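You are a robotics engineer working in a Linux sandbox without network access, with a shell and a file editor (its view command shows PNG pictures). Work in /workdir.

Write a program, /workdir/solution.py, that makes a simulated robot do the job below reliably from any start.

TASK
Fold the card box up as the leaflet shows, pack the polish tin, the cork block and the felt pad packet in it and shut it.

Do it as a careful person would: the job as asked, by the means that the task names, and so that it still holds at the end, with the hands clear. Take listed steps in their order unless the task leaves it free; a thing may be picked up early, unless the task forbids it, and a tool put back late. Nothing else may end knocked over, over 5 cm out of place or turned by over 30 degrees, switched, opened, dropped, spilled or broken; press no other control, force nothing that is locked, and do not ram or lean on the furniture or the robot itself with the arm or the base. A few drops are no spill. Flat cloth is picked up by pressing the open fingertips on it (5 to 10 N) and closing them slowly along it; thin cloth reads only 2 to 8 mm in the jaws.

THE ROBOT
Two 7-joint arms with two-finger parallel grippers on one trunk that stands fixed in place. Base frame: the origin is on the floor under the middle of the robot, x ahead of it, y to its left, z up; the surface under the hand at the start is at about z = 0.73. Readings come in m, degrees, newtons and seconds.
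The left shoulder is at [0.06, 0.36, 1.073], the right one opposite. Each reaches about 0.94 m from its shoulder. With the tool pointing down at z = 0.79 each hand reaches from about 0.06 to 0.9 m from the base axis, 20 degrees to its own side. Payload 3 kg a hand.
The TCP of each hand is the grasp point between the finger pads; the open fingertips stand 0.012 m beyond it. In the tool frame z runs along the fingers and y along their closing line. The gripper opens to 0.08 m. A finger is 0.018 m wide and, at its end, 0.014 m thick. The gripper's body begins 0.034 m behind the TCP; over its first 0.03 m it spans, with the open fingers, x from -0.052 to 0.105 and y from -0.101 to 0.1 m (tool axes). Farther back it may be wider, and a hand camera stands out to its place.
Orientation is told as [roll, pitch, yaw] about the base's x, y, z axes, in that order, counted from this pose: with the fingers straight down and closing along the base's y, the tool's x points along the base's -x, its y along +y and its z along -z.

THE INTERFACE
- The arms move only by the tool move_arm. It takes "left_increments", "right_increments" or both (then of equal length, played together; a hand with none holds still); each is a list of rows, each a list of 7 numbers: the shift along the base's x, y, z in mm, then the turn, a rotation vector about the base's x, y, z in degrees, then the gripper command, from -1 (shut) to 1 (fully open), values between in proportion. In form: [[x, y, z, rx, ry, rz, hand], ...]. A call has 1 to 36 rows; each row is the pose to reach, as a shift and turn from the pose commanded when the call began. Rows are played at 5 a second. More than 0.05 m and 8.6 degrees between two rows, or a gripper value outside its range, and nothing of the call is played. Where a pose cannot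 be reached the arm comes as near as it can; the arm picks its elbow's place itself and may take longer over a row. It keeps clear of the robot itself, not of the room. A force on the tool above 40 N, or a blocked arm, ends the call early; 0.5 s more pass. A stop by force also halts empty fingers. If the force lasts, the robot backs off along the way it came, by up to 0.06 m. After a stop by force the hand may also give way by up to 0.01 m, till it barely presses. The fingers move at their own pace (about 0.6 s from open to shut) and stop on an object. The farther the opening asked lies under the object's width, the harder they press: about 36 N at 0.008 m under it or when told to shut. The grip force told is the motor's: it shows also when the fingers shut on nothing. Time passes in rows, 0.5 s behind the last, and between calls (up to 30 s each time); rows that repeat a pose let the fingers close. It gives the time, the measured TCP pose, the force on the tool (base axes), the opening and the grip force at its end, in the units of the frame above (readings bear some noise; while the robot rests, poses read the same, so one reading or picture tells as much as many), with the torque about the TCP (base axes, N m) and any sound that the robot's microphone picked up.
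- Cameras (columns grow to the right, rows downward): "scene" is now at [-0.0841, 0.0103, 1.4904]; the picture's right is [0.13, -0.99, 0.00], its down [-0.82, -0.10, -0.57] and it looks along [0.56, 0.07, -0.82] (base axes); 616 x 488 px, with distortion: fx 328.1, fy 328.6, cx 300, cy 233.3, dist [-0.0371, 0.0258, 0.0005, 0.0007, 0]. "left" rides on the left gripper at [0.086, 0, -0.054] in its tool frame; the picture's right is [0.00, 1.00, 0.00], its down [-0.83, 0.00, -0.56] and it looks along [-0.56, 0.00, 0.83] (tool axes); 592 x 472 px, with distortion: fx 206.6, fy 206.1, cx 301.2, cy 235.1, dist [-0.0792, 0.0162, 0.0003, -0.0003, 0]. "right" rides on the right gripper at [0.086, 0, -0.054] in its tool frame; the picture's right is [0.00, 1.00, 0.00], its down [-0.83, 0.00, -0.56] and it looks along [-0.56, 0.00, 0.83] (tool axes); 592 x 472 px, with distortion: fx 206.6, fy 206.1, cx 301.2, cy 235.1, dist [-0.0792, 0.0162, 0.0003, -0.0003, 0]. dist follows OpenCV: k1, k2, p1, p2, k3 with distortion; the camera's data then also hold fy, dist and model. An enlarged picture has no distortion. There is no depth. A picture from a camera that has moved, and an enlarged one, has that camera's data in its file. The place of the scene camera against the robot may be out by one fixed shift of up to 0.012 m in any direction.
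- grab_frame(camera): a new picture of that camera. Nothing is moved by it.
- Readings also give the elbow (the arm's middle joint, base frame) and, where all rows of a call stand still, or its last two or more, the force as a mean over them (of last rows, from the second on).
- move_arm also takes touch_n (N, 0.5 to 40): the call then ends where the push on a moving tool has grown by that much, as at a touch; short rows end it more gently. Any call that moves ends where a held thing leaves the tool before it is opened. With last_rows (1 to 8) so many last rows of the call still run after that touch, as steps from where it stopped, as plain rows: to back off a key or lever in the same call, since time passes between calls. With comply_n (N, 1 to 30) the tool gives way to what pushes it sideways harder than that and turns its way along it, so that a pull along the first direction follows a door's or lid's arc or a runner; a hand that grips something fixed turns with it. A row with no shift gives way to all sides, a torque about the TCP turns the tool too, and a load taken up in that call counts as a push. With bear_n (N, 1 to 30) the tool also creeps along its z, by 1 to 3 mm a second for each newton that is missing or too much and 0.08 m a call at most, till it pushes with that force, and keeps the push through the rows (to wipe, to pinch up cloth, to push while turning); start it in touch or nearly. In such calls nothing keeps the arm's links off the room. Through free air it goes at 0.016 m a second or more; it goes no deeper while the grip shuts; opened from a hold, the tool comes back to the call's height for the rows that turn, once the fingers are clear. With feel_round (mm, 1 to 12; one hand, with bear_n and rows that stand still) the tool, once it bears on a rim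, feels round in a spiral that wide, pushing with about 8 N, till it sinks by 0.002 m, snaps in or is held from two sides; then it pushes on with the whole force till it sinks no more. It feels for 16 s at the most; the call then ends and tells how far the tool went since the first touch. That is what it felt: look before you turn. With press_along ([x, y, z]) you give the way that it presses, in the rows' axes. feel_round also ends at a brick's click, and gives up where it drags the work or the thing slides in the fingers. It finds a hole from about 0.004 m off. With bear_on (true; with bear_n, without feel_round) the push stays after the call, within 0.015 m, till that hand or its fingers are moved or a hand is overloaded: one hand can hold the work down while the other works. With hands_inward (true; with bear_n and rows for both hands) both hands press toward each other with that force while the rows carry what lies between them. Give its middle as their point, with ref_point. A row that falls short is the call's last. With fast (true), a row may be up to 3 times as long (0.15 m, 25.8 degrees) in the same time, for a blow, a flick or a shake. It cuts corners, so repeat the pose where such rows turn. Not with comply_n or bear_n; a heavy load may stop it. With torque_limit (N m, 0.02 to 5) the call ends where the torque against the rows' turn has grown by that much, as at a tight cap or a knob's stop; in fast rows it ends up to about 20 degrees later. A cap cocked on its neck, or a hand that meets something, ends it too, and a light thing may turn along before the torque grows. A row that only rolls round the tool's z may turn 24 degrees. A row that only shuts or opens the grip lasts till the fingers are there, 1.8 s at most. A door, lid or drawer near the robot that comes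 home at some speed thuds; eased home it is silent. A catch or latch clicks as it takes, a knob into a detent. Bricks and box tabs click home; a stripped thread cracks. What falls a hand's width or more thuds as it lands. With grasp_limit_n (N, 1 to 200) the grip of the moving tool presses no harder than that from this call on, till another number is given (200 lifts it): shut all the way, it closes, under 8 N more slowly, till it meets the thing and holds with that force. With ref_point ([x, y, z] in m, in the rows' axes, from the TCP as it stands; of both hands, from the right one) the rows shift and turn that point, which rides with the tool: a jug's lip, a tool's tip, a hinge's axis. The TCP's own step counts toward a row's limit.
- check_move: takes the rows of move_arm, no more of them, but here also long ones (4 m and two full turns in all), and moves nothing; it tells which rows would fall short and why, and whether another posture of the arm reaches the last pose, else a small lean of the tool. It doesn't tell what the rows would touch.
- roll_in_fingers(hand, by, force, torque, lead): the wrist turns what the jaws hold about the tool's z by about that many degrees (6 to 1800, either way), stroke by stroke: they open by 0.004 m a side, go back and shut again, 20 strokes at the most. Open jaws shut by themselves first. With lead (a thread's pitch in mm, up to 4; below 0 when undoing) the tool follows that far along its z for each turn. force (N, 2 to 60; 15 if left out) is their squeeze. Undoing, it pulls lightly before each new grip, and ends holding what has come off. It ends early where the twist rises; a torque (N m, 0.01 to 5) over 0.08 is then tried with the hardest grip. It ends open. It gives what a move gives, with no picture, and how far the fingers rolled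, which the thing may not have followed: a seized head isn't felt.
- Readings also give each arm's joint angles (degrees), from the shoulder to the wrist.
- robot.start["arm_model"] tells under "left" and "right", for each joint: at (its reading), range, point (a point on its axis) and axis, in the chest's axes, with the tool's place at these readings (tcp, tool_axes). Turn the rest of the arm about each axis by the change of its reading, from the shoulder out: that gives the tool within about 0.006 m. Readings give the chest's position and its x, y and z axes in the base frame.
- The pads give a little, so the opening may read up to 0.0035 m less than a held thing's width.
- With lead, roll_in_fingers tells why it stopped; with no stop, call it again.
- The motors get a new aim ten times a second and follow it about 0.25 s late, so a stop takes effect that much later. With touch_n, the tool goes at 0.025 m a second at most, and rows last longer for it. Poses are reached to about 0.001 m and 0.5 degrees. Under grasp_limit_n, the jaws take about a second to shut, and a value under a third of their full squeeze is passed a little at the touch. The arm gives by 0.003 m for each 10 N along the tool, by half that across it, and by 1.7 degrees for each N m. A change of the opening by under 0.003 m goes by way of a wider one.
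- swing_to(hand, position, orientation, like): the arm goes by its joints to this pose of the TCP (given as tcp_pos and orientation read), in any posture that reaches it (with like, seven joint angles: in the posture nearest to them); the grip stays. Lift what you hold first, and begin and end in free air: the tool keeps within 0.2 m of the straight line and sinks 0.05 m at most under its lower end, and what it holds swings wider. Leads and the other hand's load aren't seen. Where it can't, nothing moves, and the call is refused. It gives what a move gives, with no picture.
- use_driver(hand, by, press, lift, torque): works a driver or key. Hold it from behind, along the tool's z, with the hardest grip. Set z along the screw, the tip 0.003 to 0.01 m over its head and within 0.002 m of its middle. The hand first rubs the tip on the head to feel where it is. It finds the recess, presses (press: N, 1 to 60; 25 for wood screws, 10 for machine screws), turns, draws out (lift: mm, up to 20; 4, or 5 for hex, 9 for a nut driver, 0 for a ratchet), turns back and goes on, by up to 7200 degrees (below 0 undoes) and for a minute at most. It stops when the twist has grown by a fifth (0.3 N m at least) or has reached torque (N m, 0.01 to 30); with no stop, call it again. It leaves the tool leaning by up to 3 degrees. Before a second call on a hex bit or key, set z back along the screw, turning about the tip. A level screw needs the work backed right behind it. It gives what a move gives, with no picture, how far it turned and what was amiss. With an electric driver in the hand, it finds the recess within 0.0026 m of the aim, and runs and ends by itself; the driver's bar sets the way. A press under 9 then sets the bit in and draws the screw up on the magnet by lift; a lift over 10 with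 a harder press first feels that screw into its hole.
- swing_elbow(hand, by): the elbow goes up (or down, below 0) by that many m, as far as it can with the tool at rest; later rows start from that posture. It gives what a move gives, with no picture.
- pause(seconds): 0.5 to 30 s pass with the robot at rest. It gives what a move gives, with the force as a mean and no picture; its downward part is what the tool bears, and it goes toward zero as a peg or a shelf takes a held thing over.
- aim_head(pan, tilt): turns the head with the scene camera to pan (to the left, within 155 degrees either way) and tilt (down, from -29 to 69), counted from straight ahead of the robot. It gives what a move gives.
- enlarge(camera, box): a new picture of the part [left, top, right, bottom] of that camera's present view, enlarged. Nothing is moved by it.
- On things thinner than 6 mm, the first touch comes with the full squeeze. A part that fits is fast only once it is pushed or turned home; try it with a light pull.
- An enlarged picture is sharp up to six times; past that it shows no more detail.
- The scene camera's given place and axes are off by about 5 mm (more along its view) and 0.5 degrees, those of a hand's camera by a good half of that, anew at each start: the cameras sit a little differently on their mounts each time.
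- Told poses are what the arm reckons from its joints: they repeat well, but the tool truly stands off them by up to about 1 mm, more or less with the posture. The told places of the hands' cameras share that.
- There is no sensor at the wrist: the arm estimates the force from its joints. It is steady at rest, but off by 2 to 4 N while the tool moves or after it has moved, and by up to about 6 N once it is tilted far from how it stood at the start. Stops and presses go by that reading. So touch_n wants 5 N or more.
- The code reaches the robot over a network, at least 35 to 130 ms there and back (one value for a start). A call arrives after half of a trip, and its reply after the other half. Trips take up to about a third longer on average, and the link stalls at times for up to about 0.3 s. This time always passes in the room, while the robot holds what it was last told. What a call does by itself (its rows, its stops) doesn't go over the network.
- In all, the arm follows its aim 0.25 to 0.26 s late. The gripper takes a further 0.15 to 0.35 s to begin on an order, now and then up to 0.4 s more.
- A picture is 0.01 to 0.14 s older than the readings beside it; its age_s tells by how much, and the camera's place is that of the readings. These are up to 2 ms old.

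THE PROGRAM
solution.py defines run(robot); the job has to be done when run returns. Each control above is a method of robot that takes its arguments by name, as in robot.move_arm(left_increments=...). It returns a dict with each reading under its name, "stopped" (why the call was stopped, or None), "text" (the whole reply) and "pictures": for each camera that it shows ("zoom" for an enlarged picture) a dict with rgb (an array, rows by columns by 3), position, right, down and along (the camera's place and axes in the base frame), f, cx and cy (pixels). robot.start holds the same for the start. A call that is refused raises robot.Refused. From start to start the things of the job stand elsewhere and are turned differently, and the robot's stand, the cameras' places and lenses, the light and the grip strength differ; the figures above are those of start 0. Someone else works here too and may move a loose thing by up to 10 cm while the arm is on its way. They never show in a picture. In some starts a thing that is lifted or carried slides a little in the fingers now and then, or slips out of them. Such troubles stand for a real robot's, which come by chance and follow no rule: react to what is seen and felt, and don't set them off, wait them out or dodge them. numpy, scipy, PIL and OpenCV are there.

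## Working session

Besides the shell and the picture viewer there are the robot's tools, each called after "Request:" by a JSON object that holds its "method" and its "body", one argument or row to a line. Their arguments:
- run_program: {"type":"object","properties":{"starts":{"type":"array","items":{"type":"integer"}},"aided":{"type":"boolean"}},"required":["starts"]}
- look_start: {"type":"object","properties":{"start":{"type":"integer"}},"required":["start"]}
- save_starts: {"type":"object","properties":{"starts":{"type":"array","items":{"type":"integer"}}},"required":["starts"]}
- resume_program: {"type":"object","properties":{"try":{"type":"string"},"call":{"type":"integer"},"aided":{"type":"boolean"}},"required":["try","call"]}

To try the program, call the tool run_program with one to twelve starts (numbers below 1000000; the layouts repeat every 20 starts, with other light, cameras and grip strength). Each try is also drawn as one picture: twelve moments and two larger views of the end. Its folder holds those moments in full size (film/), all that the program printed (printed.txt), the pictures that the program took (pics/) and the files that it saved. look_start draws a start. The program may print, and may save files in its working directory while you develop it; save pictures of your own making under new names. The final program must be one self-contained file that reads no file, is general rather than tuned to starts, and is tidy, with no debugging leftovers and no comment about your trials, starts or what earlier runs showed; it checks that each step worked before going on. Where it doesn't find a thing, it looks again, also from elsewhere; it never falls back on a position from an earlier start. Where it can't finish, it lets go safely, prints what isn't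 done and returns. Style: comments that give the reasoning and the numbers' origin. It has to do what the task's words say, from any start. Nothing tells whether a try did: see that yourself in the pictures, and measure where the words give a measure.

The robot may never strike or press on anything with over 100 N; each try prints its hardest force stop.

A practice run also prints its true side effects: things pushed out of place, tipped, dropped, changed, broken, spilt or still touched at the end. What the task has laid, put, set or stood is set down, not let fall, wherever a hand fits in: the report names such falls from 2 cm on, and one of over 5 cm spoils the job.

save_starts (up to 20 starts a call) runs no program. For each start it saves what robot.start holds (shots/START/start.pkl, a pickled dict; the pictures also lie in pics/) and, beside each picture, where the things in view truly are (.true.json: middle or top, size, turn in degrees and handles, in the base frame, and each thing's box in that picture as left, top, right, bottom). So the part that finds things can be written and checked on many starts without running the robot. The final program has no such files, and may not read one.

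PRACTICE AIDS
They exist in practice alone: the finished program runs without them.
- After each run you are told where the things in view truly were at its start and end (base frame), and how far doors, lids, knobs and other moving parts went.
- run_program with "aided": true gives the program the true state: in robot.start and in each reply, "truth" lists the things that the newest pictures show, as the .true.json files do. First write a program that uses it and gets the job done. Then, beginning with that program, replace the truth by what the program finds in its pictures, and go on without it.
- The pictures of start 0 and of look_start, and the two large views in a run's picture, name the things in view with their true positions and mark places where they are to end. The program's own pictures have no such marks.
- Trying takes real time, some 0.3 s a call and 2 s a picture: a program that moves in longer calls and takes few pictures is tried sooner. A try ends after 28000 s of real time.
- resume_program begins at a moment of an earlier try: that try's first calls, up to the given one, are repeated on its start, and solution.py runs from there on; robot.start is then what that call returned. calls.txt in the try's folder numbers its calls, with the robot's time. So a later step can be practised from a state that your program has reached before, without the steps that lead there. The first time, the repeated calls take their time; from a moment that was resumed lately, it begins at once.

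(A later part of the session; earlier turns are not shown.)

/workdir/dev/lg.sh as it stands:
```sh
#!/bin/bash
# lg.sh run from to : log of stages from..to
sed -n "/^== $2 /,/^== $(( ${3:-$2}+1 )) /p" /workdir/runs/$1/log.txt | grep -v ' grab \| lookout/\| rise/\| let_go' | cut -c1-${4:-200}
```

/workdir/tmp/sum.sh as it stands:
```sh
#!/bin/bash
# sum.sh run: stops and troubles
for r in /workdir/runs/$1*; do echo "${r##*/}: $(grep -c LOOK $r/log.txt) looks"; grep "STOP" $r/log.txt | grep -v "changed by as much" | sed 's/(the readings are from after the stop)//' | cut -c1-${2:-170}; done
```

Request:
{"method": "run_program", "body": {
  "starts": [3,4,5,6,11,12,13,15],
  "aided": true
}}

```text
start 3: the program ran to its end; ended at 685 s after 374 calls; force stops 1, the hardest at 40 N; side effects: none; picture: runs/040_start3/film.png
truly, at the start (base frame, m): card box middle [0.663, 0.166, 0.731], turned 136.0 degrees; polish tin middle [0.759, -0.364, 0.74], turned 7.0 degrees; card box inside top [0.661, 0.165, 0.733], turned 136.0 degrees; cork block middle [0.691, -0.082, 0.739], turned -74.0 degrees; felt pad packet middle [0.696, 0.508, 0.74], turned 81.0 degrees; card box right side middle [0.583, 0.243, 0.731], turned to 0.0 degrees (shut 90.0, open 0.0); card box right front ear middle [0.664, 0.328, 0.731], turned to -0.0 degrees (shut 90.0, open 0.0); card box right back ear middle [0.503, 0.159, 0.731], turned to 0.0 degrees (shut 90.0, open 0.0); card box lid flap middle [0.433, -0.074, 0.731], turned to 0.0 degrees (shut 90.0, open 0.0); card box left lid wing middle [0.577, -0.069, 0.731], turned to 0.0 degrees (shut 90.0, open 0.0); card box front wall middle [0.743, 0.25, 0.731], turned to -0.0 degrees (shut 90.0, open 0.0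); card box wall top middle [0.761, 0.27, 0.731], turned to -0.0 degrees (shut 90.0, open 0.0); card box lid middle [0.506, 0.002, 0.731], turned to 0.0 degrees (shut 90.0, open 0.0); card box back wall middle [0.583, 0.082, 0.731], turned to -0.0 degrees (shut 90.0, open 0.0); card box inner wall middle [0.78, 0.289, 0.731], turned to 0.0 degrees (shut 90.0, open 0.0); card box left back ear middle [0.663, 0.007, 0.731], turned to 0.0 degrees (shut 90.0, open 0.0)
truly, at the end (base frame, m): card box middle [0.529, 0.103, 0.731], turned 178.0 degrees; card box inside top [0.529, 0.101, 0.733], turned 178.0 degrees; card box wall top middle [0.532, 0.191, 0.779], turned to 91.2 degrees (shut 90.0, open 0.0); card box front wall middle [0.533, 0.194, 0.756], turned to 89.4 degrees (shut 90.0, open 0.0); card box lid flap middle [0.532, 0.183, 0.753], turned to 85.1 degrees (shut 90.0, open 0.0); card box lid middle [0.529, 0.096, 0.776], turned to 94.6 degrees (shut 90.0, open 0.0); card box back wall middle [0.526, 0.01, 0.756], turned to 87.5 degrees (shut 90.0, open 0.0); card box left side middle [0.616, 0.099, 0.756], turned to 89.6 degrees (shut 90.0, open 0.0); card box right side middle [0.443, 0.106, 0.756], turned to 89.6 degrees (shut 90.0, open 0.0)
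truly, parts that move: card box right side turns from 90 (shut) to 0 (open) degrees: 0 at the start, -0.5 to 155.8 on the way, 89.6 at the end; card box right front ear turns from 90 (shut) to 0 (open) degrees: -0 at the start, -61.9 to 147.4 on the way, 89.6 at the end; card box right back ear turns from 90 (shut) to 0 (open) degrees: 0 at the start, -61.9 to 159.1 on the way, 89.4 at the end; card box lid flap turns from 90 (shut) to 0 (open) degrees: 0 at the start, 0 to 132 on the way, 85.1 at the end; card box left lid wing turns from 90 (shut) to 0 (open) degrees: 0 at the start, 0 to 170.6 on the way, 99 at the end; card box front wall turns from 90 (shut) to 0 (open) degrees: -0 at the start, -0 to 90.6 on the way, 89.4 at the end; card box wall top turns from 90 (shut) to 0 (open) degrees: -0 at the start, -0 to 98.3 on the way, 91.2 at the end; card box lid turns from 90 (shut) to 0 (open) degrees: 0 at the start, -1 to 94.6 on the way, 94.6 at the end
done

start 4: the program ran to its end; ended at 681 s after 394 calls; force stops 0; side effects: none; picture: runs/040_start4/film.png
truly, at the start (base frame, m): card box middle [0.484, -0.104, 0.731], turned 14.0 degrees; polish tin middle [0.305, -0.28, 0.74], turned 47.0 degrees; card box inside top [0.483, -0.103, 0.733], turned 14.0 degrees; cork block middle [0.416, -0.376, 0.739], turned -132.0 degrees; felt pad packet middle [0.428, 0.382, 0.74], turned 178.0 degrees; card box inner wall middle [0.525, -0.269, 0.731], turned to 0.0 degrees (shut 90.0, open 0.0); card box wall top middle [0.518, -0.243, 0.731], turned to -0.0 degrees (shut 90.0, open 0.0); card box left front ear middle [0.405, -0.245, 0.731], turned to -0.0 degrees (shut 90.0, open 0.0); card box front wall middle [0.511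, -0.217, 0.731], turned to -0.0 degrees (shut 90.0, open 0.0); card box lid middle [0.43, 0.115, 0.731], turned to 0.0 degrees (shut 90.0, open 0.0); card box back wall middle [0.456, 0.008, 0.731], turned to -0.0 degrees (shut 90.0, open 0.0); card box right lid wing middle [0.527, 0.143, 0.731], turned to 0.0 degrees (shut 90.0, open 0.0); card box right back ear middle [0.563, 0.034, 0.731], turned to 0.0 degrees (shut 90.0, open 0.0); card box right front ear middle [0.619, -0.192, 0.731], turned to -0.0 degrees (shut 90.0, open 0.0); card box left lid wing middle [0.331, 0.094, 0.731], turned to 0.0 degrees (shut 90.0, open 0.0); card box left side middle [0.376, -0.131, 0.731], turned to 0.0 degrees (shut 90.0, open 0.0)
truly, at the end (base frame, m): card box wall top middle [0.392, -0.192, 0.779], turned to 94.6 degrees (shut 90.0, open 0.0); card box front wall middle [0.392, -0.195, 0.756], turned to 89.4 degrees (shut 90.0, open 0.0); card box inner wall middle [0.392, -0.188, 0.755], turned to 84.5 degrees (shut 90.0, open 0.0); card box lid middle [0.392, -0.096, 0.776], turned to 94.6 degrees (shut 90.0, open 0.0); card box back wall middle [0.392, -0.011, 0.756], turned to 87.6 degrees (shut 90.0, open 0.0); card box left side middle [0.306, -0.103, 0.756], turned to 89.8 degrees (shut 90.0, open 0.0); card box right side middle [0.479, -0.103, 0.756], turned to 89.9 degrees (shut 90.0, open 0.0); leaflet middle [0.763, 0.069, 0.863], turned -95.0 degrees
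truly, parts that move: card box inner wall turns from 90 (shut) to 0 (open) degrees: 0 at the start, -1.2 to 106.5 on the way, 84.5 at the end; card box wall top turns from 90 (shut) to 0 (open) degrees: -0 at the start, -0 to 98.1 on the way, 94.6 at the end; card box left front ear turns from 90 (shut) to 0 (open) degrees: -0 at the start, -66.7 to 150.6 on the way, 89.6 at the end; card box front wall turns from 90 (shut) to 0 (open) degrees: -0 at the start, -0 to 90.6 on the way, 89.4 at the end; card box lid turns from 90 (shut) to 0 (open) degrees: 0 at the start, -1.1 to 94.7 on the way, 94.6 at the end; card box back wall turns from 90 (shut) to 0 (open) degrees: -0 at the start, -0.2 to 87.6 on the way, 87.6 at the end; card box right lid wing turns from 90 (shut) to 0 (open) degrees: 0 at the start, 0 to 171.5 on the way, 99.1 at the end; card box right back ear turns from 90 (shut) to 0 (open) degrees: 0 at the start, -68.3 to 157.4 on the way, 89.4 at the end
done

start 5: the program ran to its end; ended at 645 s after 344 calls; force stops 0; side effects: none; picture: runs/040_start5/film.png
truly, at the start (base frame, m): card box middle [0.418, -0.078, 0.731], turned 10.0 degrees; polish tin middle [0.473, -0.332, 0.74], turned -46.0 degrees; card box inside top [0.417, -0.077, 0.733], turned 10.0 degrees; cork block middle [0.675, -0.256, 0.739], turned -119.0 degrees; felt pad packet middle [0.55, 0.378, 0.74], turned 74.0 degrees; leaflet middle [0.769, 0.06, 0.863], turned -86.0 degrees; card box right back ear middle [0.506, 0.054, 0.731], turned to 0.0 degrees (shut 90.0, open 0.0); card box inner wall middle [0.448, -0.246, 0.731], turned to 0.0 degrees (shut 90.0, open 0.0); card box right front ear middle [0.547, -0.175, 0.731], turned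 to -0.0 degrees (shut 90.0, open 0.0); card box right lid wing middle [0.476, 0.165, 0.731], turned to 0.0 degrees (shut 90.0, open 0.0); card box wall top middle [0.443, -0.219, 0.731], turned to -0.0 degrees (shut 90.0, open 0.0); card box front wall middle [0.438, -0.192, 0.731], turned to -0.0 degrees (shut 90.0, open 0.0); card box right side middle [0.527, -0.059, 0.731], turned to 0.0 degrees (shut 90.0, open 0.0); card box back wall middle [0.397, 0.036, 0.731], turned to -0.0 degrees (shut 90.0, open 0.0); card box lid middle [0.378, 0.144, 0.731], turned to 0.0 degrees (shut 90.0, open 0.0); card box left front ear middle [0.33, -0.213, 0.731], turned to -0.0 degrees (shut 90.0, open 0.0)
truly, at the end (base frame, m): card box middle [0.4, -0.107, 0.731], turned 2.0 degrees; card box wall top middle [0.403, -0.195, 0.779], turned to 94.1 degrees (shut 90.0, open 0.0); card box front wall middle [0.403, -0.199, 0.756], turned to 89.4 degrees (shut 90.0, open 0.0); card box lid flap middle [0.402, -0.187, 0.753], turned to 85.1 degrees (shut 90.0, open 0.0); card box lid middle [0.4, -0.1, 0.776], turned to 94.6 degrees (shut 90.0, open 0.0); card box back wall middle [0.397, -0.014, 0.756], turned to 87.6 degrees (shut 90.0, open 0.0); card box left lid wing middle [0.321, -0.105, 0.758], turned to 99.1 degrees (shut 90.0, open 0.0); card box left side middle [0.313, -0.11, 0.756], turned to 90.0 degrees (shut 90.0, open 0.0); card box right side middle [0.486, -0.104, 0.756], turned to 90.0 degrees (shut 90.0, open 0.0); leaflet middle [0.769, 0.06, 0.863], turned -86.0 degrees
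truly, parts that move: card box right back ear turns from 90 (shut) to 0 (open) degrees: 0 at the start, -68.4 to 156.9 on the way, 89.4 at the end; card box inner wall turns from 90 (shut) to 0 (open) degrees: 0 at the start, -1.1 to 108.4 on the way, 85 at the end; card box right front ear turns from 90 (shut) to 0 (open) degrees: -0 at the start, -68.5 to 146.8 on the way, 89.6 at the end; card box right lid wing turns from 90 (shut) to 0 (open) degrees: 0 at the start, 0 to 172 on the way, 99.8 at the end; card box wall top turns from 90 (shut) to 0 (open) degrees: -0 at the start, -0 to 98.4 on the way, 94.1 at the end; card box front wall turns from 90 (shut) to 0 (open) degrees: -0 at the start, -0 to 90.6 on the way, 89.4 at the end; card box right side turns from 90 (shut) to 0 (open) degrees: 0 at the start, 0 to 157.8 on the way, 90 at the end; card box back wall turns from 90 (shut) to 0 (open) degrees: -0 at the start, -1.1 to 87.6 on the way, 87.6 at the end
done

start 6: the program ran to its end; ended at 671 s after 374 calls; force stops 0; side effects: none; picture: runs/040_start6/film.png
truly, at the start (base frame, m): card box middle [0.549, 0.036, 0.731], turned -175.0 degrees; polish tin middle [0.398, -0.281, 0.74], turned 103.0 degrees; card box inside top [0.549, 0.034, 0.733], turned -175.0 degrees; cork block middle [0.441, -0.44, 0.739], turned -145.0 degrees; felt pad packet middle [0.419, 0.342, 0.74], turned -155.0 degrees; card box left front ear middle [0.648, 0.163, 0.731], turned to -0.0 degrees (shut 90.0, open 0.0); card box lid flap middle [0.579, -0.295, 0.731], turned to 0.0 degrees (shut 90.0, open 0.0); card box inner wall middle [0.534, 0.206, 0.731], turned to 0.0 degrees (shut 90.0, open 0.0); card box wall top middle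 [0.536, 0.179, 0.731], turned to -0.0 degrees (shut 90.0, open 0.0); card box front wall middle [0.538, 0.152, 0.731], turned to -0.0 degrees (shut 90.0, open 0.0); card box lid middle [0.569, -0.189, 0.731], turned to 0.0 degrees (shut 90.0, open 0.0); card box right lid wing middle [0.469, -0.201, 0.731], turned to 0.0 degrees (shut 90.0, open 0.0); leaflet middle [0.823, 0.077, 0.863], turned -70.0 degrees; card box left lid wing middle [0.67, -0.183, 0.731], turned to 0.0 degrees (shut 90.0, open 0.0); card box left side middle [0.659, 0.046, 0.731], turned to 0.0 degrees (shut 90.0, open 0.0); card box right front ear middle [0.428, 0.143, 0.731], turned to -0.0 degrees (shut 90.0, open 0.0)
truly, at the end (base frame, m): card box wall top middle [0.401, 0.194, 0.779], turned to 94.3 degrees (shut 90.0, open 0.0); card box front wall middle [0.401, 0.197, 0.756], turned to 89.4 degrees (shut 90.0, open 0.0); card box inner wall middle [0.401, 0.19, 0.755], turned to 84.8 degrees (shut 90.0, open 0.0); card box lid flap middle [0.401, 0.185, 0.753], turned to 85.1 degrees (shut 90.0, open 0.0); card box lid middle [0.403, 0.098, 0.776], turned to 94.6 degrees (shut 90.0, open 0.0); card box back wall middle [0.405, 0.013, 0.756], turned to 87.6 degrees (shut 90.0, open 0.0); card box left lid wing middle [0.482, 0.102, 0.758], turned to 99.3 degrees (shut 90.0, open 0.0); card box right side middle [0.317, 0.103, 0.756], turned to 89.7 degrees (shut 90.0, open 0.0); card box left side middle [0.49, 0.107, 0.756], turned to 89.7 degrees (shut 90.0, open 0.0)
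truly, parts that move: card box left front ear turns from 90 (shut) to 0 (open) degrees: -0 at the start, -67.6 to 147.2 on the way, 89.6 at the end; card box lid flap turns from 90 (shut) to 0 (open) degrees: 0 at the start, 0 to 130.2 on the way, 85.1 at the end; card box inner wall turns from 90 (shut) to 0 (open) degrees: 0 at the start, 0 to 110 on the way, 84.8 at the end; card box wall top turns from 90 (shut) to 0 (open) degrees: -0 at the start, -0 to 97.6 on the way, 94.3 at the end; card box front wall turns from 90 (shut) to 0 (open) degrees: -0 at the start, -0 to 90.6 on the way, 89.4 at the end; card box lid turns from 90 (shut) to 0 (open) degrees: 0 at the start, -1 to 94.6 on the way, 94.6 at the end; card box right lid wing turns from 90 (shut) to 0 (open) degrees: 0 at the start, -1.3 to 170.8 on the way, 98.9 at the end; card box left lid wing turns from 90 (shut) to 0 (open) degrees: 0 at the start, 0 to 171.4 on the way, 99.3 at the end
Moving the polish tin: stopped in row 8 (right hand): the held thing left the tool; the commanded pose is now the measured one
done

start 11: the program ran to its end; ended at 720 s after 393 calls; force stops 2, the hardest at 40 N; side effects: none; picture: runs/040_start11/film.png
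truly, at the start (base frame, m): card box middle [0.567, -0.139, 0.731], turned -10.0 degrees; polish tin middle [0.474, -0.445, 0.74], turned -56.0 degrees; card box inside top [0.568, -0.138, 0.733], turned -10.0 degrees; cork block middle [0.409, -0.342, 0.739], turned 37.0 degrees; felt pad packet middle [0.51, 0.328, 0.74], turned 123.0 degrees; card box left lid wing middle [0.508, 0.104, 0.731], turned to 0.0 degrees (shut 90.0, open 0.0); card box lid middle [0.606, 0.083, 0.731], turned to 0.0 degrees (shut 90.0, open 0.0); card box left back ear middle [0.478, -0.007, 0.731], turned to 0.0 degrees (shut 90.0, open 0.0); card box inner wall middle [0.538, -0.307, 0.731], turned to 0.0 degrees (shut 90.0, open 0.0); card box lid flap middle [0.624, 0.188, 0.731], turned to 0.0 degrees (shut 90.0, open 0.0); card box wall top middle [0.543, -0.28, 0.731], turned to -0.0 degrees (shut 90.0, open 0.0); card box back wall middle [0.587, -0.025, 0.731], turned to -0.0 degrees (shut 90.0, open 0.0); card box front wall middle [0.547, -0.253, 0.731], turned to -0.0 degrees (shut 90.0, open 0.0); card box left front ear middle [0.438, -0.236, 0.731], turned to -0.0 degrees (shut 90.0, open 0.0); card box right lid wing middle [0.706, 0.069, 0.731], turned to 0.0 degrees (shut 90.0, open 0.0); card box right front ear middle [0.656, -0.274, 0.731], turned to -0.0 degrees (shut 90.0, open 0.0)
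truly, at the end (base frame, m): card box middle [0.502, -0.108, 0.731], turned -2.0 degrees; card box wall top middle [0.499, -0.196, 0.779], turned to 94.6 degrees (shut 90.0, open 0.0); card box front wall middle [0.499, -0.2, 0.756], turned to 89.5 degrees (shut 90.0, open 0.0); card box inner wall middle [0.5, -0.193, 0.755], turned to 84.6 degrees (shut 90.0, open 0.0); card box lid flap middle [0.5, -0.188, 0.753], turned to 85.1 degrees (shut 90.0, open 0.0); card box lid middle [0.502, -0.101, 0.776], turned to 94.6 degrees (shut 90.0, open 0.0); card box back wall middle [0.504, -0.015, 0.756], turned to 87.6 degrees (shut 90.0, open 0.0); card box right side middle [0.589, -0.11, 0.756], turned to 89.8 degrees (shut 90.0, open 0.0); card box left side middle [0.415, -0.105, 0.756], turned to 89.8 degrees (shut 90.0, open 0.0); leaflet middle [0.888, -0.104, 0.863], turned -82.0 degrees
truly, parts that move: card box left lid wing turns from 90 (shut) to 0 (open) degrees: 0 at the start, 0 to 169.6 on the way, 97.5 at the end; card box lid turns from 90 (shut) to 0 (open) degrees: 0 at the start, -1.1 to 94.6 on the way, 94.6 at the end; card box left back ear turns from 90 (shut) to 0 (open) degrees: 0 at the start, -68 to 159 on the way, 89.4 at the end; card box inner wall turns from 90 (shut) to 0 (open) degrees: 0 at the start, -1.1 to 108.9 on the way, 84.6 at the end; card box lid flap turns from 90 (shut) to 0 (open) degrees: 0 at the start, 0 to 133.1 on the way, 85.1 at the end; card box wall top turns from 90 (shut) to 0 (open) degrees: -0 at the start, -0 to 98.1 on the way, 94.6 at the end; card box back wall turns from 90 (shut) to 0 (open) degrees: -0 at the start, -0.5 to 87.6 on the way, 87.6 at the end; card box front wall turns from 90 (shut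) to 0 (open) degrees: -0 at the start, -0 to 90.6 on the way, 89.5 at the end
Folding the wings and the flap: the edge was not felt
done

start 12: the program ran to its end; ended at 694 s after 390 calls; force stops 1, the hardest at 40 N; side effects: none; picture: runs/040_start12/film.png
truly, at the start (base frame, m): card box middle [0.444, 0.016, 0.731], turned -28.0 degrees; polish tin middle [0.578, -0.31, 0.74], turned -164.0 degrees; card box inside top [0.445, 0.018, 0.733], turned -28.0 degrees; cork block middle [0.362, -0.335, 0.739], turned -143.0 degrees; felt pad packet middle [0.538, 0.483, 0.74], turned -113.0 degrees; card box left lid wing middle [0.464, 0.266, 0.731], turned to 0.0 degrees (shut 90.0, open 0.0); card box lid middle [0.551, 0.215, 0.731], turned to 0.0 degrees (shut 90.0, open 0.0); card box right front ear middle [0.485, -0.14, 0.731], turned to -0.0 degrees (shut 90.0, open 0.0); card box left back ear middle [0.401, 0.17, 0.731], turned to 0.0 degrees (shut 90.0, open 0.0); card box back wall middle [0.499, 0.118, 0.731], turned to -0.0 degrees (shut 90.0, open 0.0); card box lid flap middle [0.602, 0.308, 0.731], turned to 0.0 degrees (shut 90.0, open 0.0); card box right lid wing middle [0.642, 0.17, 0.731], turned to 0.0 degrees (shut 90.0, open 0.0); card box inner wall middle [0.363, -0.134, 0.731], turned to 0.0 degrees (shut 90.0, open 0.0); card box wall top middle [0.376, -0.11, 0.731], turned to -0.0 degrees (shut 90.0, open 0.0); card box right back ear middle [0.596, 0.065, 0.731], turned to 0.0 degrees (shut 90.0, open 0.0); card box right side middle [0.541, -0.036, 0.731], turned to 0.0 degrees (shut 90.0, open 0.0)
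truly, at the end (base frame, m): card box middle [0.424, -0.103, 0.731], turned -3.0 degrees; card box wall top middle [0.419, -0.192, 0.779], turned to 93.4 degrees (shut 90.0, open 0.0); card box front wall middle [0.419, -0.195, 0.756], turned to 89.4 degrees (shut 90.0, open 0.0); card box inner wall middle [0.419, -0.188, 0.755], turned to 85.7 degrees (shut 90.0, open 0.0); card box lid flap middle [0.42, -0.183, 0.753], turned to 85.1 degrees (shut 90.0, open 0.0); card box lid middle [0.424, -0.096, 0.776], turned to 94.6 degrees (shut 90.0, open 0.0); card box back wall middle [0.429, -0.011, 0.756], turned to 87.6 degrees (shut 90.0, open 0.0); card box left lid wing middle [0.345, -0.094, 0.758], turned to 98.4 degrees (shut 90.0, open 0.0); card box right lid wing middle [0.503, -0.103, 0.758], turned to 98.3 degrees (shut 90.0, open 0.0); card box left side middle [0.338, -0.099, 0.756], turned to 89.6 degrees (shut 90.0, open 0.0); card box right side middle [0.51, -0.108, 0.756], turned to 89.7 degrees (shut 90.0, open 0.0); leaflet middle [0.827, 0.024, 0.863], turned -79.0 degrees
truly, parts that move: card box left lid wing turns from 90 (shut) to 0 (open) degrees: 0 at the start, 0 to 170.3 on the way, 98.4 at the end; card box lid turns from 90 (shut) to 0 (open) degrees: 0 at the start, -1.1 to 94.7 on the way, 94.6 at the end; card box right front ear turns from 90 (shut) to 0 (open) degrees: -0 at the start, -68.6 to 145.3 on the way, 89.6 at the end; card box left back ear turns from 90 (shut) to 0 (open) degrees: 0 at the start, -62.5 to 161 on the way, 89.4 at the end; card box back wall turns from 90 (shut) to 0 (open) degrees: -0 at the start, -0.3 to 87.6 on the way, 87.6 at the end; card box lid flap turns from 90 (shut) to 0 (open) degrees: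 0 at the start, 0 to 129.6 on the way, 85.1 at the end; card box right lid wing turns from 90 (shut) to 0 (open) degrees: 0 at the start, 0 to 170.2 on the way, 98.3 at the end; card box inner wall turns from 90 (shut) to 0 (open) degrees: 0 at the start, -1.1 to 107.2 on the way, 85.7 at the end
done

start 13: the program ran to its end; ended at 721 s after 386 calls; force stops 1, the hardest at 40 N; side effects: none; picture: runs/040_start13/film.png
truly, at the start (base frame, m): card box middle [0.551, 0.177, 0.731], turned -46.0 degrees; polish tin middle [0.5, -0.187, 0.74], turned -35.0 degrees; card box inside top [0.553, 0.178, 0.733], turned -46.0 degrees; cork block middle [0.62, -0.238, 0.739], turned -67.0 degrees; felt pad packet middle [0.574, 0.555, 0.74], turned -102.0 degrees; card box left back ear middle [0.556, 0.336, 0.731], turned to 0.0 degrees (shut 90.0, open 0.0); card box right front ear middle [0.545, 0.015, 0.731], turned to -0.0 degrees (shut 90.0, open 0.0); card box left lid wing middle [0.645, 0.409, 0.731], turned to 0.0 degrees (shut 90.0, open 0.0); card box left side middle [0.474, 0.256, 0.731], turned to 0.0 degrees (shut 90.0, open 0.0); card box inner wall middle [0.43, 0.058, 0.731], turned to -0.0 degrees (shut 90.0, open 0.0); card box back wall middle [0.634, 0.258, 0.731], turned to -0.0 degrees (shut 90.0, open 0.0); card box wall top middle [0.449, 0.076, 0.731], turned to -0.0 degrees (shut 90.0, open 0.0); card box front wall middle [0.469, 0.096, 0.731], turned to -0.0 degrees (shut 90.0, open 0.0); card box lid middle [0.713, 0.335, 0.731], turned to 0.0 degrees (shut 90.0, open 0.0); card box right side middle [0.629, 0.098, 0.731], turned to 0.0 degrees (shut 90.0, open 0.0); card box left front ear middle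 [0.39, 0.173, 0.731], turned to -0.0 degrees (shut 90.0, open 0.0)
truly, at the end (base frame, m): card box wall top middle [0.454, -0.196, 0.779], turned to 94.0 degrees (shut 90.0, open 0.0); card box front wall middle [0.454, -0.199, 0.756], turned to 89.4 degrees (shut 90.0, open 0.0); card box inner wall middle [0.454, -0.192, 0.755], turned to 85.2 degrees (shut 90.0, open 0.0); card box lid flap middle [0.454, -0.187, 0.753], turned to 85.1 degrees (shut 90.0, open 0.0); card box lid middle [0.457, -0.1, 0.776], turned to 94.6 degrees (shut 90.0, open 0.0); card box back wall middle [0.459, -0.015, 0.756], turned to 87.5 degrees (shut 90.0, open 0.0); card box left lid wing middle [0.378, -0.1, 0.758], turned to 98.3 degrees (shut 90.0, open 0.0); card box left side middle [0.37, -0.105, 0.756], turned to 89.9 degrees (shut 90.0, open 0.0); card box right side middle [0.543, -0.11, 0.756], turned to 89.7 degrees (shut 90.0, open 0.0); leaflet middle [0.867, 0.041, 0.863], turned -101.0 degrees
truly, parts that move: card box left back ear turns from 90 (shut) to 0 (open) degrees: 0 at the start, -64.2 to 161.1 on the way, 89.4 at the end; card box right front ear turns from 90 (shut) to 0 (open) degrees: -0 at the start, -58.8 to 145.9 on the way, 89.6 at the end; card box left lid wing turns from 90 (shut) to 0 (open) degrees: 0 at the start, 0 to 169.7 on the way, 98.3 at the end; card box left side turns from 90 (shut) to 0 (open) degrees: 0 at the start, 0 to 156.5 on the way, 89.9 at the end; card box inner wall turns from 90 (shut) to 0 (open) degrees: -0 at the start, -1.2 to 105.9 on the way, 85.2 at the end; card box back wall turns from 90 (shut) to 0 (open) degrees: -0 at the start, -0.3 to 87.5 on the way, 87.5 at the end; card box wall top turns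 from 90 (shut) to 0 (open) degrees: -0 at the start, -0 to 98.3 on the way, 94 at the end; card box front wall turns from 90 (shut) to 0 (open) degrees: -0 at the start, -0 to 90.6 on the way, 89.4 at the end
done

start 15: the program ran to its end; ended at 649 s after 369 calls; force stops 0; side effects: none; picture: runs/040_start15/film.png
truly, at the start (base frame, m): card box middle [0.655, -0.027, 0.731], turned -2.0 degrees; polish tin middle [0.492, -0.199, 0.74], turned 37.0 degrees; card box inside top [0.655, -0.025, 0.733], turned -2.0 degrees; cork block middle [0.659, -0.299, 0.739], turned -94.0 degrees; felt pad packet middle [0.797, 0.466, 0.74], turned -39.0 degrees; card box left lid wing middle [0.562, 0.205, 0.731], turned to 0.0 degrees (shut 90.0, open 0.0); card box left front ear middle [0.541, -0.141, 0.731], turned to -0.0 degrees (shut 90.0, open 0.0); card box inner wall middle [0.649, -0.197, 0.731], turned to 0.0 degrees (shut 90.0, open 0.0); card box left back ear middle [0.548, 0.092, 0.731], turned to 0.0 degrees (shut 90.0, open 0.0); card box wall top middle [0.65, -0.17, 0.731], turned to -0.0 degrees (shut 90.0, open 0.0); card box lid middle [0.662, 0.199, 0.731], turned to 0.0 degrees (shut 90.0, open 0.0); card box front wall middle [0.651, -0.143, 0.731], turned to -0.0 degrees (shut 90.0, open 0.0); card box lid flap middle [0.666, 0.305, 0.731], turned to 0.0 degrees (shut 90.0, open 0.0); card box left side middle [0.544, -0.024, 0.731], turned to 0.0 degrees (shut 90.0, open 0.0); card box back wall middle [0.659, 0.089, 0.731], turned to -0.0 degrees (shut 90.0, open 0.0); card box right lid wing middle [0.763, 0.199, 0.731], turned to 0.0 degrees (shut 90.0, open 0.0)
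truly, at the end (base frame, m): card box middle [0.525, -0.113, 0.731], turned -1.0 degrees; card box wall top middle [0.524, -0.202, 0.779], turned to 92.2 degrees (shut 90.0, open 0.0); card box front wall middle [0.524, -0.205, 0.756], turned to 89.4 degrees (shut 90.0, open 0.0); card box inner wall middle [0.524, -0.198, 0.756], turned to 86.9 degrees (shut 90.0, open 0.0); card box lid middle [0.525, -0.107, 0.776], turned to 93.9 degrees (shut 90.0, open 0.0); card box back wall middle [0.527, -0.021, 0.756], turned to 88.3 degrees (shut 90.0, open 0.0); card box left lid wing middle [0.446, -0.108, 0.758], turned to 97.4 degrees (shut 90.0, open 0.0); card box left side middle [0.439, -0.112, 0.756], turned to 89.7 degrees (shut 90.0, open 0.0); card box right side middle [0.612, -0.115, 0.756], turned to 89.5 degrees (shut 90.0, open 0.0); leaflet middle [0.908, -0.137, 0.863], turned -87.0 degrees
truly, parts that move: card box left lid wing turns from 90 (shut) to 0 (open) degrees: 0 at the start, -0.5 to 168.3 on the way, 97.4 at the end; card box left front ear turns from 90 (shut) to 0 (open) degrees: -0 at the start, -65.1 to 148.4 on the way, 89.6 at the end; card box inner wall turns from 90 (shut) to 0 (open) degrees: 0 at the start, -1.3 to 104.6 on the way, 86.9 at the end; card box left back ear turns from 90 (shut) to 0 (open) degrees: 0 at the start, -65 to 160.8 on the way, 90 at the end; card box wall top turns from 90 (shut) to 0 (open) degrees: -0 at the start, -0 to 98.1 on the way, 92.2 at the end; card box lid turns from 90 (shut) to 0 (open) degrees: 0 at the start, -1.1 to 93.9 on the way, 93.9 at the end; card box front wall turns from 90 (shut) to 0 (open) degrees: -0 at the start, -0 to 90.6 on the way, 89.4 at the end; card box lid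 flap turns from 90 (shut) to 0 (open) degrees: 0 at the start, 0 to 131.4 on the way, 85.9 at the end
done
```

```bash
cd /workdir; tmp/sum.sh 040; for r in runs/040_start*; do grep "raise_back [LR]" $r/log.txt | grep -v "hold\|let_go" | sed -n 4,4p | grep -o "lid=[-0-9]*" | tr '\n' ' '; done; echo; dev/lg.sh 040_start11 8 8 150 | sed -n 1,200p | grep -B14 -A3 "grip/lift\|rest/part" | head -40
```

```text
040_start11: 11 looks
258  press_edge/lift L(539,251,12.0) F 0,1,4|0,0,2  STOP row 3 (left hand): F passed its limit at 40 N  box=503,-101,y-2,t24 lid=3 bw=20
287  press_edge/lift L(371,169,14.7) F -1,2,4|0,-1,2  STOP row 3 (left hand): F passed its limit at 40 N  box=502,-102,y-2,t22 lid=3
040_start12: 11 looks
209  roll_front R(391,-182,30.8) F 0,-2,0|1,1,0  STOP row 15 (right hand): the held thing left the tool box=425,-105,y-2,t1 iw=54 wt=97 Ls=90 Rs=90 bw=1
302  lift/lid_flap L(465,257,13.0) F -2,-2,0|0,1,3  STOP row 4 (left hand): F passed its limit at 40 N  box=423,-98,y-3,t24 lid=4
040_start13: 10 looks
203  roll_front R(424,-185,26.6) F -2,0,0|0,2,0  STOP row 17 (right hand): the held thing left the tool box=456,-108,y-2,t0 iw=53
205  roll_front R(424,-187,24.7) F -2,0,0|1,1,-1  STOP row 5 (right hand): the held thing left the tool box=456,-108,y-2,t0 iw=59
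365  shut R(454,-200,66.1) F -2,2,2|1,0,-2  STOP row 2 (right hand): F passed its limit at 40 N  box=456,-110,y-2,t0 cork=421,-137,742,y-2,t0 felt=425,-70,743,y177,t0
040_start15: 10 looks
189  roll_front R(497,-187,28.8) F -1,1,-2|-1,0,-1  STOP row 15 (right hand): the held thing left the tool box=526,-109,y0,t0 iw=51
040_start3: 10 looks
170  lift/raise_front L(539,318,12.2) F 1,2,-3|0,-1,4  STOP row 3 (left hand): F passed its limit at 40 N  box=532,106,y178,t0
040_start4: 10 looks
218  roll_front R(366,-184,26.6) F 0,0,2|-1,1,-1  STOP row 16 (right hand): the held thing left the tool iw=51
040_start5: 10 looks
040_start6: 10 looks
30  put/park R(540,-370,34.9) F -1,0,0|-1,0,0  STOP row 8 (right hand): the held thing left the tool poli=540,-381,740,y99,t0
195  roll_front L(376,185,35.0) F 0,0,1|1,0,0  STOP row 11 (left hand): the held thing left the tool box=404,108,y-180,t1 iw=44 wt=98 bw=1
lid=28 lid=33 lid=26 lid=36 lid=22 lid=26 lid=37 lid=33 
281  bear/wing R(506,84,17.6) F -2,1,1|0,-1,23  
282  bear/wing R(506,84,17.6) F -2,1,1|4,-1,24  
283 swin wing/lid_rims L(442,197,125.0) F 0,-1,1|4,-1,24  
284  wing L(363,169,74.1) F 2,-1,0|4,-1,24  
285  lift/wing L(364,169,21.5) F 1,1,-1|3,-2,25  
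286  press_edge/lift L(368,169,14.9) F -2,0,4|4,-2,24  
287  press_edge/lift L(371,169,14.7) F -1,2,4|0,-1,2  STOP row 3 (left hand): F passed its limit at 40 N (the readings are from after the stop) box=50
288  press_edge/lift R(506,84,17.7) F 1,0,-1|1,-3,27  
289  press_edge/lift L(375,168,15.8) F -1,-1,-2|1,-3,26  
290  press_edge/lift L(379,167,15.0) F 0,0,-2|1,-3,26  
291  press_edge/lift L(384,168,15.5) F 0,2,2|1,-3,26  
292  press_edge/lift L(388,167,15.6) F 1,1,0|0,-4,28  
293  press_edge/lift L(392,167,15.9) F -2,0,0|1,-3,27  
294  press_edge/lift L(395,167,15.1) F -2,0,-1|1,-3,27  
300 swin rest/part L(380,351,329.5) F -2,-1,-1|0,-1,2  
302 swin rest/part R(379,-350,330.0) F 0,1,-1|0,-1,0  
   LOOK 501.5,-110.8,y-1.3 n306 o0.99 flap 66, far wing 98, near wing 98, back wall 19, lid 8
== 9 packing the cork block t=567 
```

View /workdir/runs/040_start13/film.png

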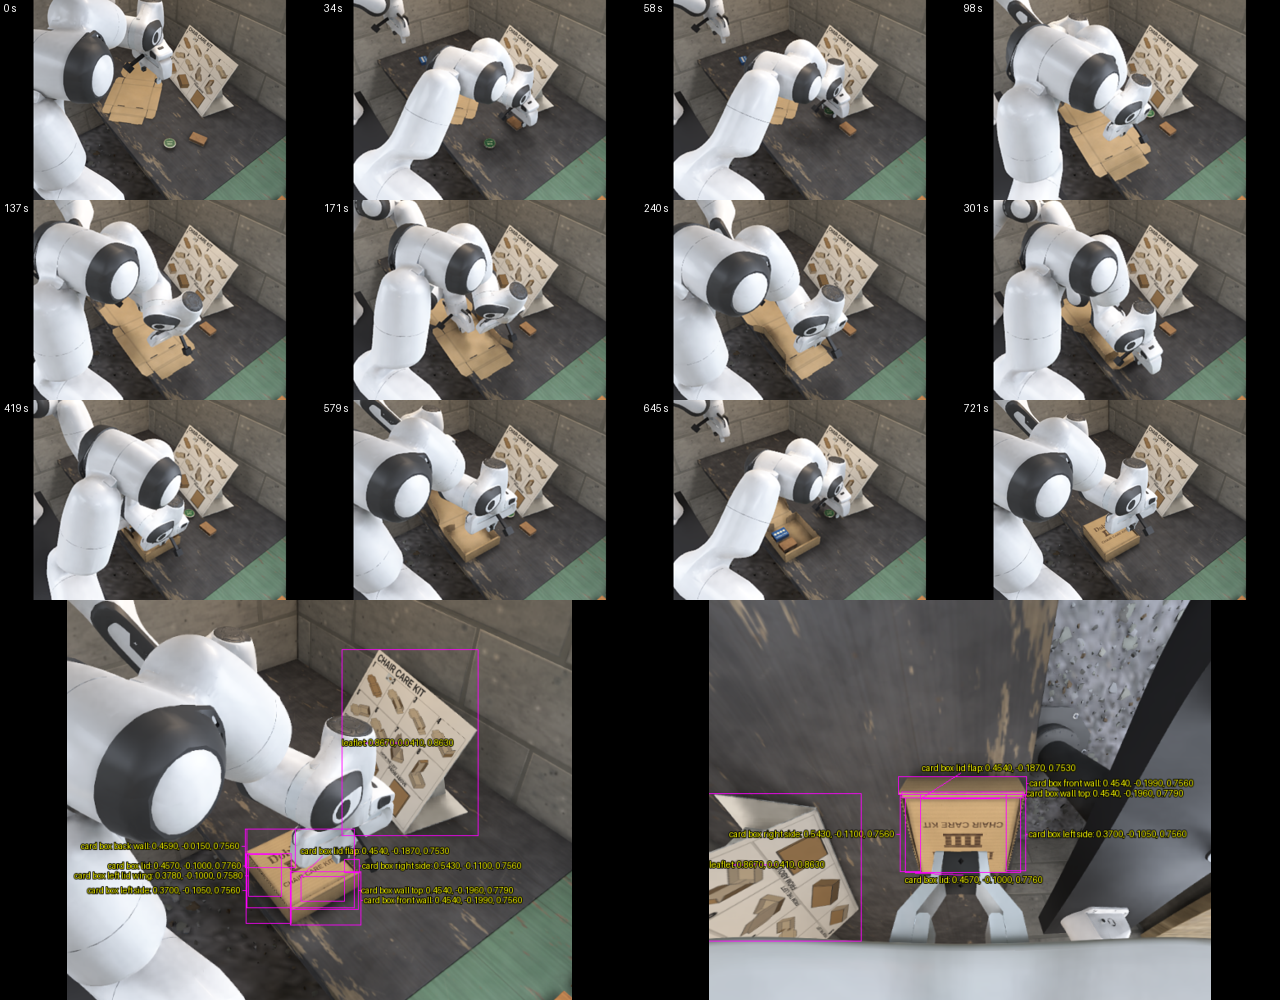

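```bash
cd /workdir; dev/lg.sh 040_start11 8 8 150 | grep -v "bear/\|press_lid" | head -42; for r in runs/039_start{7,8,9,10} runs/040_start*; do echo -n "${r##*/} "; grep "^== 2" $r/log.txt | sed 's/array([^)]*)//g' | cut -c24- | tr '\n' ' '; grep "press_edge" $r/log.txt | awk '{print $1,$3,$5}' | sed 's/(.*,.*,\([0-9.]*\))/\1/' | awk '{if($1!=p+1) printf "%s ",$2; p=$1}'; echo; done
```

```text
== 8 the wings and the flap t=410 
229 swin wing/lid_rims L(579,194,124.9) F 1,-1,-2|-1,0,24  
230  wing L(656,163,74.0) F -1,-1,0|-3,-1,24  
231  lift/wing L(656,162,22.2) F -1,0,-2|-3,-1,24  
232  press_edge/lift L(651,162,15.0) F 0,0,2|-3,-1,23  
233  press_edge/lift L(646,162,15.6) F 3,-2,-1|-3,-1,24  
234  press_edge/lift L(645,163,16.5) F 12,-1,-2|-4,-1,24  Rw=2
235  lift/wing L(637,165,35.8) F 13,-1,-1|-5,-1,24  box=504,-99,y-1,t25 Rw=32
236  lift/wing L(655,162,16.4) F 2,1,0|-4,0,24  Rw=12
237  lift/wing L(630,163,39.1) F 5,-1,-4|-4,1,23  Rw=52
238  push_over/wing L(577,164,21.9) F -2,0,6|-4,1,23  Rw=169
239 paus push_over/wing L(577,164,21.6) R(509,86,18.0) F -2,0,5|-3,1,23  Rw=170
240  push_over/wing L(582,164,99.1) F -1,0,0|-3,1,23  Rw=99
241  wing L(583,195,119.7) F 0,-1,0|-3,0,24  
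243 swin wing/lid_rims L(446,198,125.0) F 1,-1,0|2,1,24  
244  wing L(368,172,74.2) F 1,-1,0|2,1,24  
245  lift/wing L(369,173,22.2) F 0,-1,-1|2,2,24  
246  press_edge/lift L(372,171,15.1) F -1,-1,0|2,1,24  
247  press_edge/lift L(376,172,15.0) F -15,1,4|3,0,24  box=504,-100,y-1,t25
248  lift/wing L(383,173,32.6) F -11,4,0|5,0,22  box=503,-100,y-2,t25 Lw=26
249  lift/wing L(365,172,16.0) F 0,-1,0|5,1,23  Lw=8
250  lift/wing L(390,171,38.2) F -5,2,-2|5,0,22  Lw=46
251  push_over/wing L(445,169,22.2) F 4,-2,4|4,0,22  Lw=169 Rbe=90
252 paus push_over/wing L(445,169,21.9) R(510,85,17.7) F 4,-2,4|4,0,22  Lw=170
253  push_over/wing L(438,169,99.3) F -1,-1,-1|4,0,23  Lw=99
254  wing L(438,199,119.4) F -1,-2,0|3,-1,24  
255 swin lid_flap/lid_rims L(540,262,122.3) F 0,-1,0|2,-1,24  
256  lift/lid_flap L(540,258,19.5) F 1,1,-1|1,-1,24  
257  press_edge/lift L(540,255,12.2) F 0,0,4|2,-1,24  
258  press_edge/lift L(539,251,12.0) F 0,1,4|0,0,2  STOP row 3 (left hand): F passed its limit at 40 N (the readings are from after the stop) box=503,
259  press_edge/lift R(509,85,17.6) F 1,0,3|0,0,27  
260  press_edge/lift L(540,250,12.2) F 1,12,0|1,-1,27  
261  lift/lid_flap L(539,245,32.7) F -2,12,1|1,-1,27  box=502,-101,y-2,t24 fl=32
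262  lift/lid_flap L(540,261,14.1) F -1,-1,1|-1,0,27  fl=12
263  lift/lid_flap L(539,237,35.7) F 0,3,-3|-1,-1,27  fl=51
264  lid_flap L(540,261,14.5) F 0,0,1|-2,-2,28  fl=22
265  lid_flap L(539,196,31.2) F 0,2,1|-2,-1,28  fl=132
266 paus lid_flap/lid_rims L(539,196,30.9) R(510,85,17.7) F 0,2,2|-1,0,27  fl=133
267  lid_flap L(539,234,34.3) F 0,-1,-1|-1,-1,28  fl=76
268  lid_flap L(541,273,94.0) F 1,-1,0|-1,-1,27  
269   L(544,362,134.0) F 0,-1,-2|-1,-1,27  
270   R(503,-109,189.1) F 0,0,0|0,-2,1  box=502,-111,y-2,t0 bw=19
039_start7  [(, -0.3), (, -0.3)] R15.4 R15.4 R12.6 L15.7 L15.1 L12.9 
039_start8 [(, -0.1), (, 0.1)] R15.6 R15.6 R13.5 L15.2 L16.1 L12.7 
039_start9  [(, 0.3), (, -0.4)] R15.1 R15.1 R15.3 R12.6 L15.9 L15.4 L13.2 
039_start10  [(, 0.1), (, -0.4)] R15.5 R14.7 R12.9 L16.4 L15.9 L13.1 
040_start11 [(, -0.6), (, -0.0)] R15.8 R15.4 R12.9 L15.0 L15.1 L12.2 L14.9 
040_start12 [(, -0.2), (, -0.3)] R16.0 R15.5 R12.3 R12.5 L15.4 L15.1 L12.9 
040_start13  [(, 0.1), (, -0.1)] R15.2 R15.4 R12.9 L16.0 L16.2 L13.2 
040_start15 [(, -0.4), (, -0.2)] R15.3 R15.2 R13.3 L15.4 L14.9 L12.3 
040_start3  [(, -0.5), (, -0.4)] L15.2 L14.7 L13.2 R15.2 R15.0 R13.0 
040_start4  [(, -0.5), (, -0.3)] R15.7 R14.8 R12.8 L15.8 L15.1 L12.6 
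040_start5 [(, -0.6), (, -0.8)] R15.1 R14.9 R12.1 L15.2 L14.8 L12.4 
040_start6  [(, -0.2), (, -0.5)] L15.3 L15.2 L12.6 R15.5 R14.9 R12.5 
```

```bash
cd /workdir; grep -n -B4 "LOOK.*flap" runs/040_start11/log.txt | cut -c1-160 | head -6; grep -h "LOOK.*flap" runs/039*/log.txt runs/040*/log.txt | cut -c25-; cat tmp/ev.py
```

```text
287-271 swin lookout/look L(512,171,199.4) F 2,1,1|0,-1,0  lid=7
288-272 swin lookout/look R(498,-238,199.9) F 1,2,2|0,-1,-1  
289-273 grab look/look2 
290-274 grab look/look2 
291:   LOOK 502.7,-109.8,y-1.0 n191 o0.95 flap -1, far wing 118, near wing -31, back wall 23, lid 11
--
0 n305 o1.00 flap 64, far wing 99, near wing 99, back wall 19, lid 6
.5 n287 o0.99 flap 69, far wing 98, near wing 99, back wall 17, lid 11
 n257 o0.96 flap 70, far wing 99, near wing 99, back wall 18, lid 8
.2 n311 o0.98 flap 68, far wing 99, near wing 99, back wall 16, lid 12
.3 n311 o1.00 flap 65, far wing 99, near wing 98, back wall 19, lid 8
.9 n293 o0.99 flap 68, far wing 99, near wing 98, back wall 19, lid 6
.0 n191 o0.95 flap -1, far wing 118, near wing -31, back wall 23, lid 11
.3 n306 o0.99 flap 66, far wing 98, near wing 98, back wall 19, lid 8
.3 n258 o0.99 flap 64, far wing 99, near wing 99, back wall 17, lid 9
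.0 n300 o0.97 flap 70, far wing 99, near wing 100, back wall 19, lid 8
.8 n301 o0.99 flap 71, far wing 100, near wing 99, back wall 16, lid 12
4 n244 o0.95 flap 69, far wing 99, near wing 99, back wall 20, lid 5
4 n296 o0.99 flap 61, far wing 100, near wing 99, back wall 19, lid 7
9 n297 o0.99 flap 73, far wing 100, near wing 100, back wall 17, lid 11
 n249 o0.96 flap 69, far wing 100, near wing 100, back wall 18, lid 9
import sys,re; sys.path.insert(0,'/workdir/dev')
from vt import *
from multiprocessing import Pool
cv2.setNumThreads(1)
def names(m):
    f,n=('right','left') if m>0 else ('left','right')
    d={'front wall':'front wall','wall top':'wall top','inner wall':'inner wall','back wall':'back wall','lid':'lid','flap':'lid flap'}
    for e,s in(('far',f),('near',n)):
        for a,b in(('side','side'),('front ear','front ear'),('back ear','back ear'),('wing','lid wing')): d[e+' '+a]=s+' '+b
    return d
def job(a):
    d,ns,stage,k=a
    R=Replay(d); vs=[R.view(n) for n in ns]; st=pickle.load(open(R.d+'/state%d.pkl'%stage,'rb'))
    for h,x in zip(R.bot.hands,st['hands']): h.table_error,h.mount,h.card_colour,_=x
    T={**vs[0].truth,**vs[1].truth}; m=st['box'][0][3]; T2={n[9:]:t for n,t in T.items()}
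    tr={a:T2[b]['now'] for a,b in names(m).items() if b in T2}; c=T['card box']
    nom={}
    if stage>=3: nom|={'far side':88,'far front ear':-28,'far back ear':-28}
    if stage>=4: nom|={'near side':88,'near front ear':-28,'near back ear':-28}
    if stage>=5: nom|={'far front ear':84,'near front ear':84}
    if stage>=6: nom|={'front wall':90,'wall top':90,'inner wall':90,'far front ear':90,'near front ear':90,'far side':90,'near side':90}
    if stage>=7: nom|={'far back ear':84,'near back ear':84}
    e={2:'far',3:'near'}.get(stage)
    exp={2:{f'{e} side':88,f'{e} front ear':-28,f'{e} back ear':-28},4:{'far front ear':84,'near front ear':84},5:{'front wall':37,'wall top':21} if k==0 else {'front wall':90,'wall top':90},6:{'far back ear':84,'near back ear':84},7:{'back wall':25,'lid':8},8:{'flap':86,'far wing':98,'near wing':98,'back wall':22,'lid':6}}[2 if stage==3 else stage]
    if stage==5 and k: nom|={'front wall':37,'wall top':21}; exp['inner wall']=90
    if stage==8: nom|={'back wall':25,'lid':12}
    j=S.Job.__new__(S.Job); j.bot=R.bot; j.lookout=lambda *a:None
    j.set_box(S.Box(S.Frame(1000*c['centre'][0]+4,1000*c['centre'][1]-4,(c['yaw']+90)%180-90+1,m),nom))
    S.View_=S.View; q=list(vs); V=S.View; S.View=lambda h:q.pop(0)
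    try: b,_=j.look(exp,0)
    finally: S.View=V
    return '%s %d %s d=%s n%d o%.2f '%(d[4:],stage,ns[0],np.round([b.frame.x-1000*c['centre'][0],b.frame.y-1000*c['centre'][1],(b.frame.yaw-c['yaw']+90)%180-90],1),b.support,b.overlap(vs))+' '.join('%.0f/%.0f'%(b.angles[n],tr.get(n,999)) for n in exp)
J=[]
for d in sys.argv[1:]:
    L=open('/workdir/runs/%s/log.txt'%d).read().split('\n'); stage=0
    for i,l in enumerate(L):
        if l.startswith('=='): stage=int(l.split()[1]); k=0
        if 'LOOK' in l and ' grab' in L[i-1] and ' grab' in L[i-2] and 2<=stage<=8: J.append((d,(int(L[i-2].split()[0]),int(L[i-1].split()[0])),stage,k)); k+=1
with Pool(4) as p:
    for r in p.map(job,sorted(J,key=lambda a:a[2])): print(r)
```

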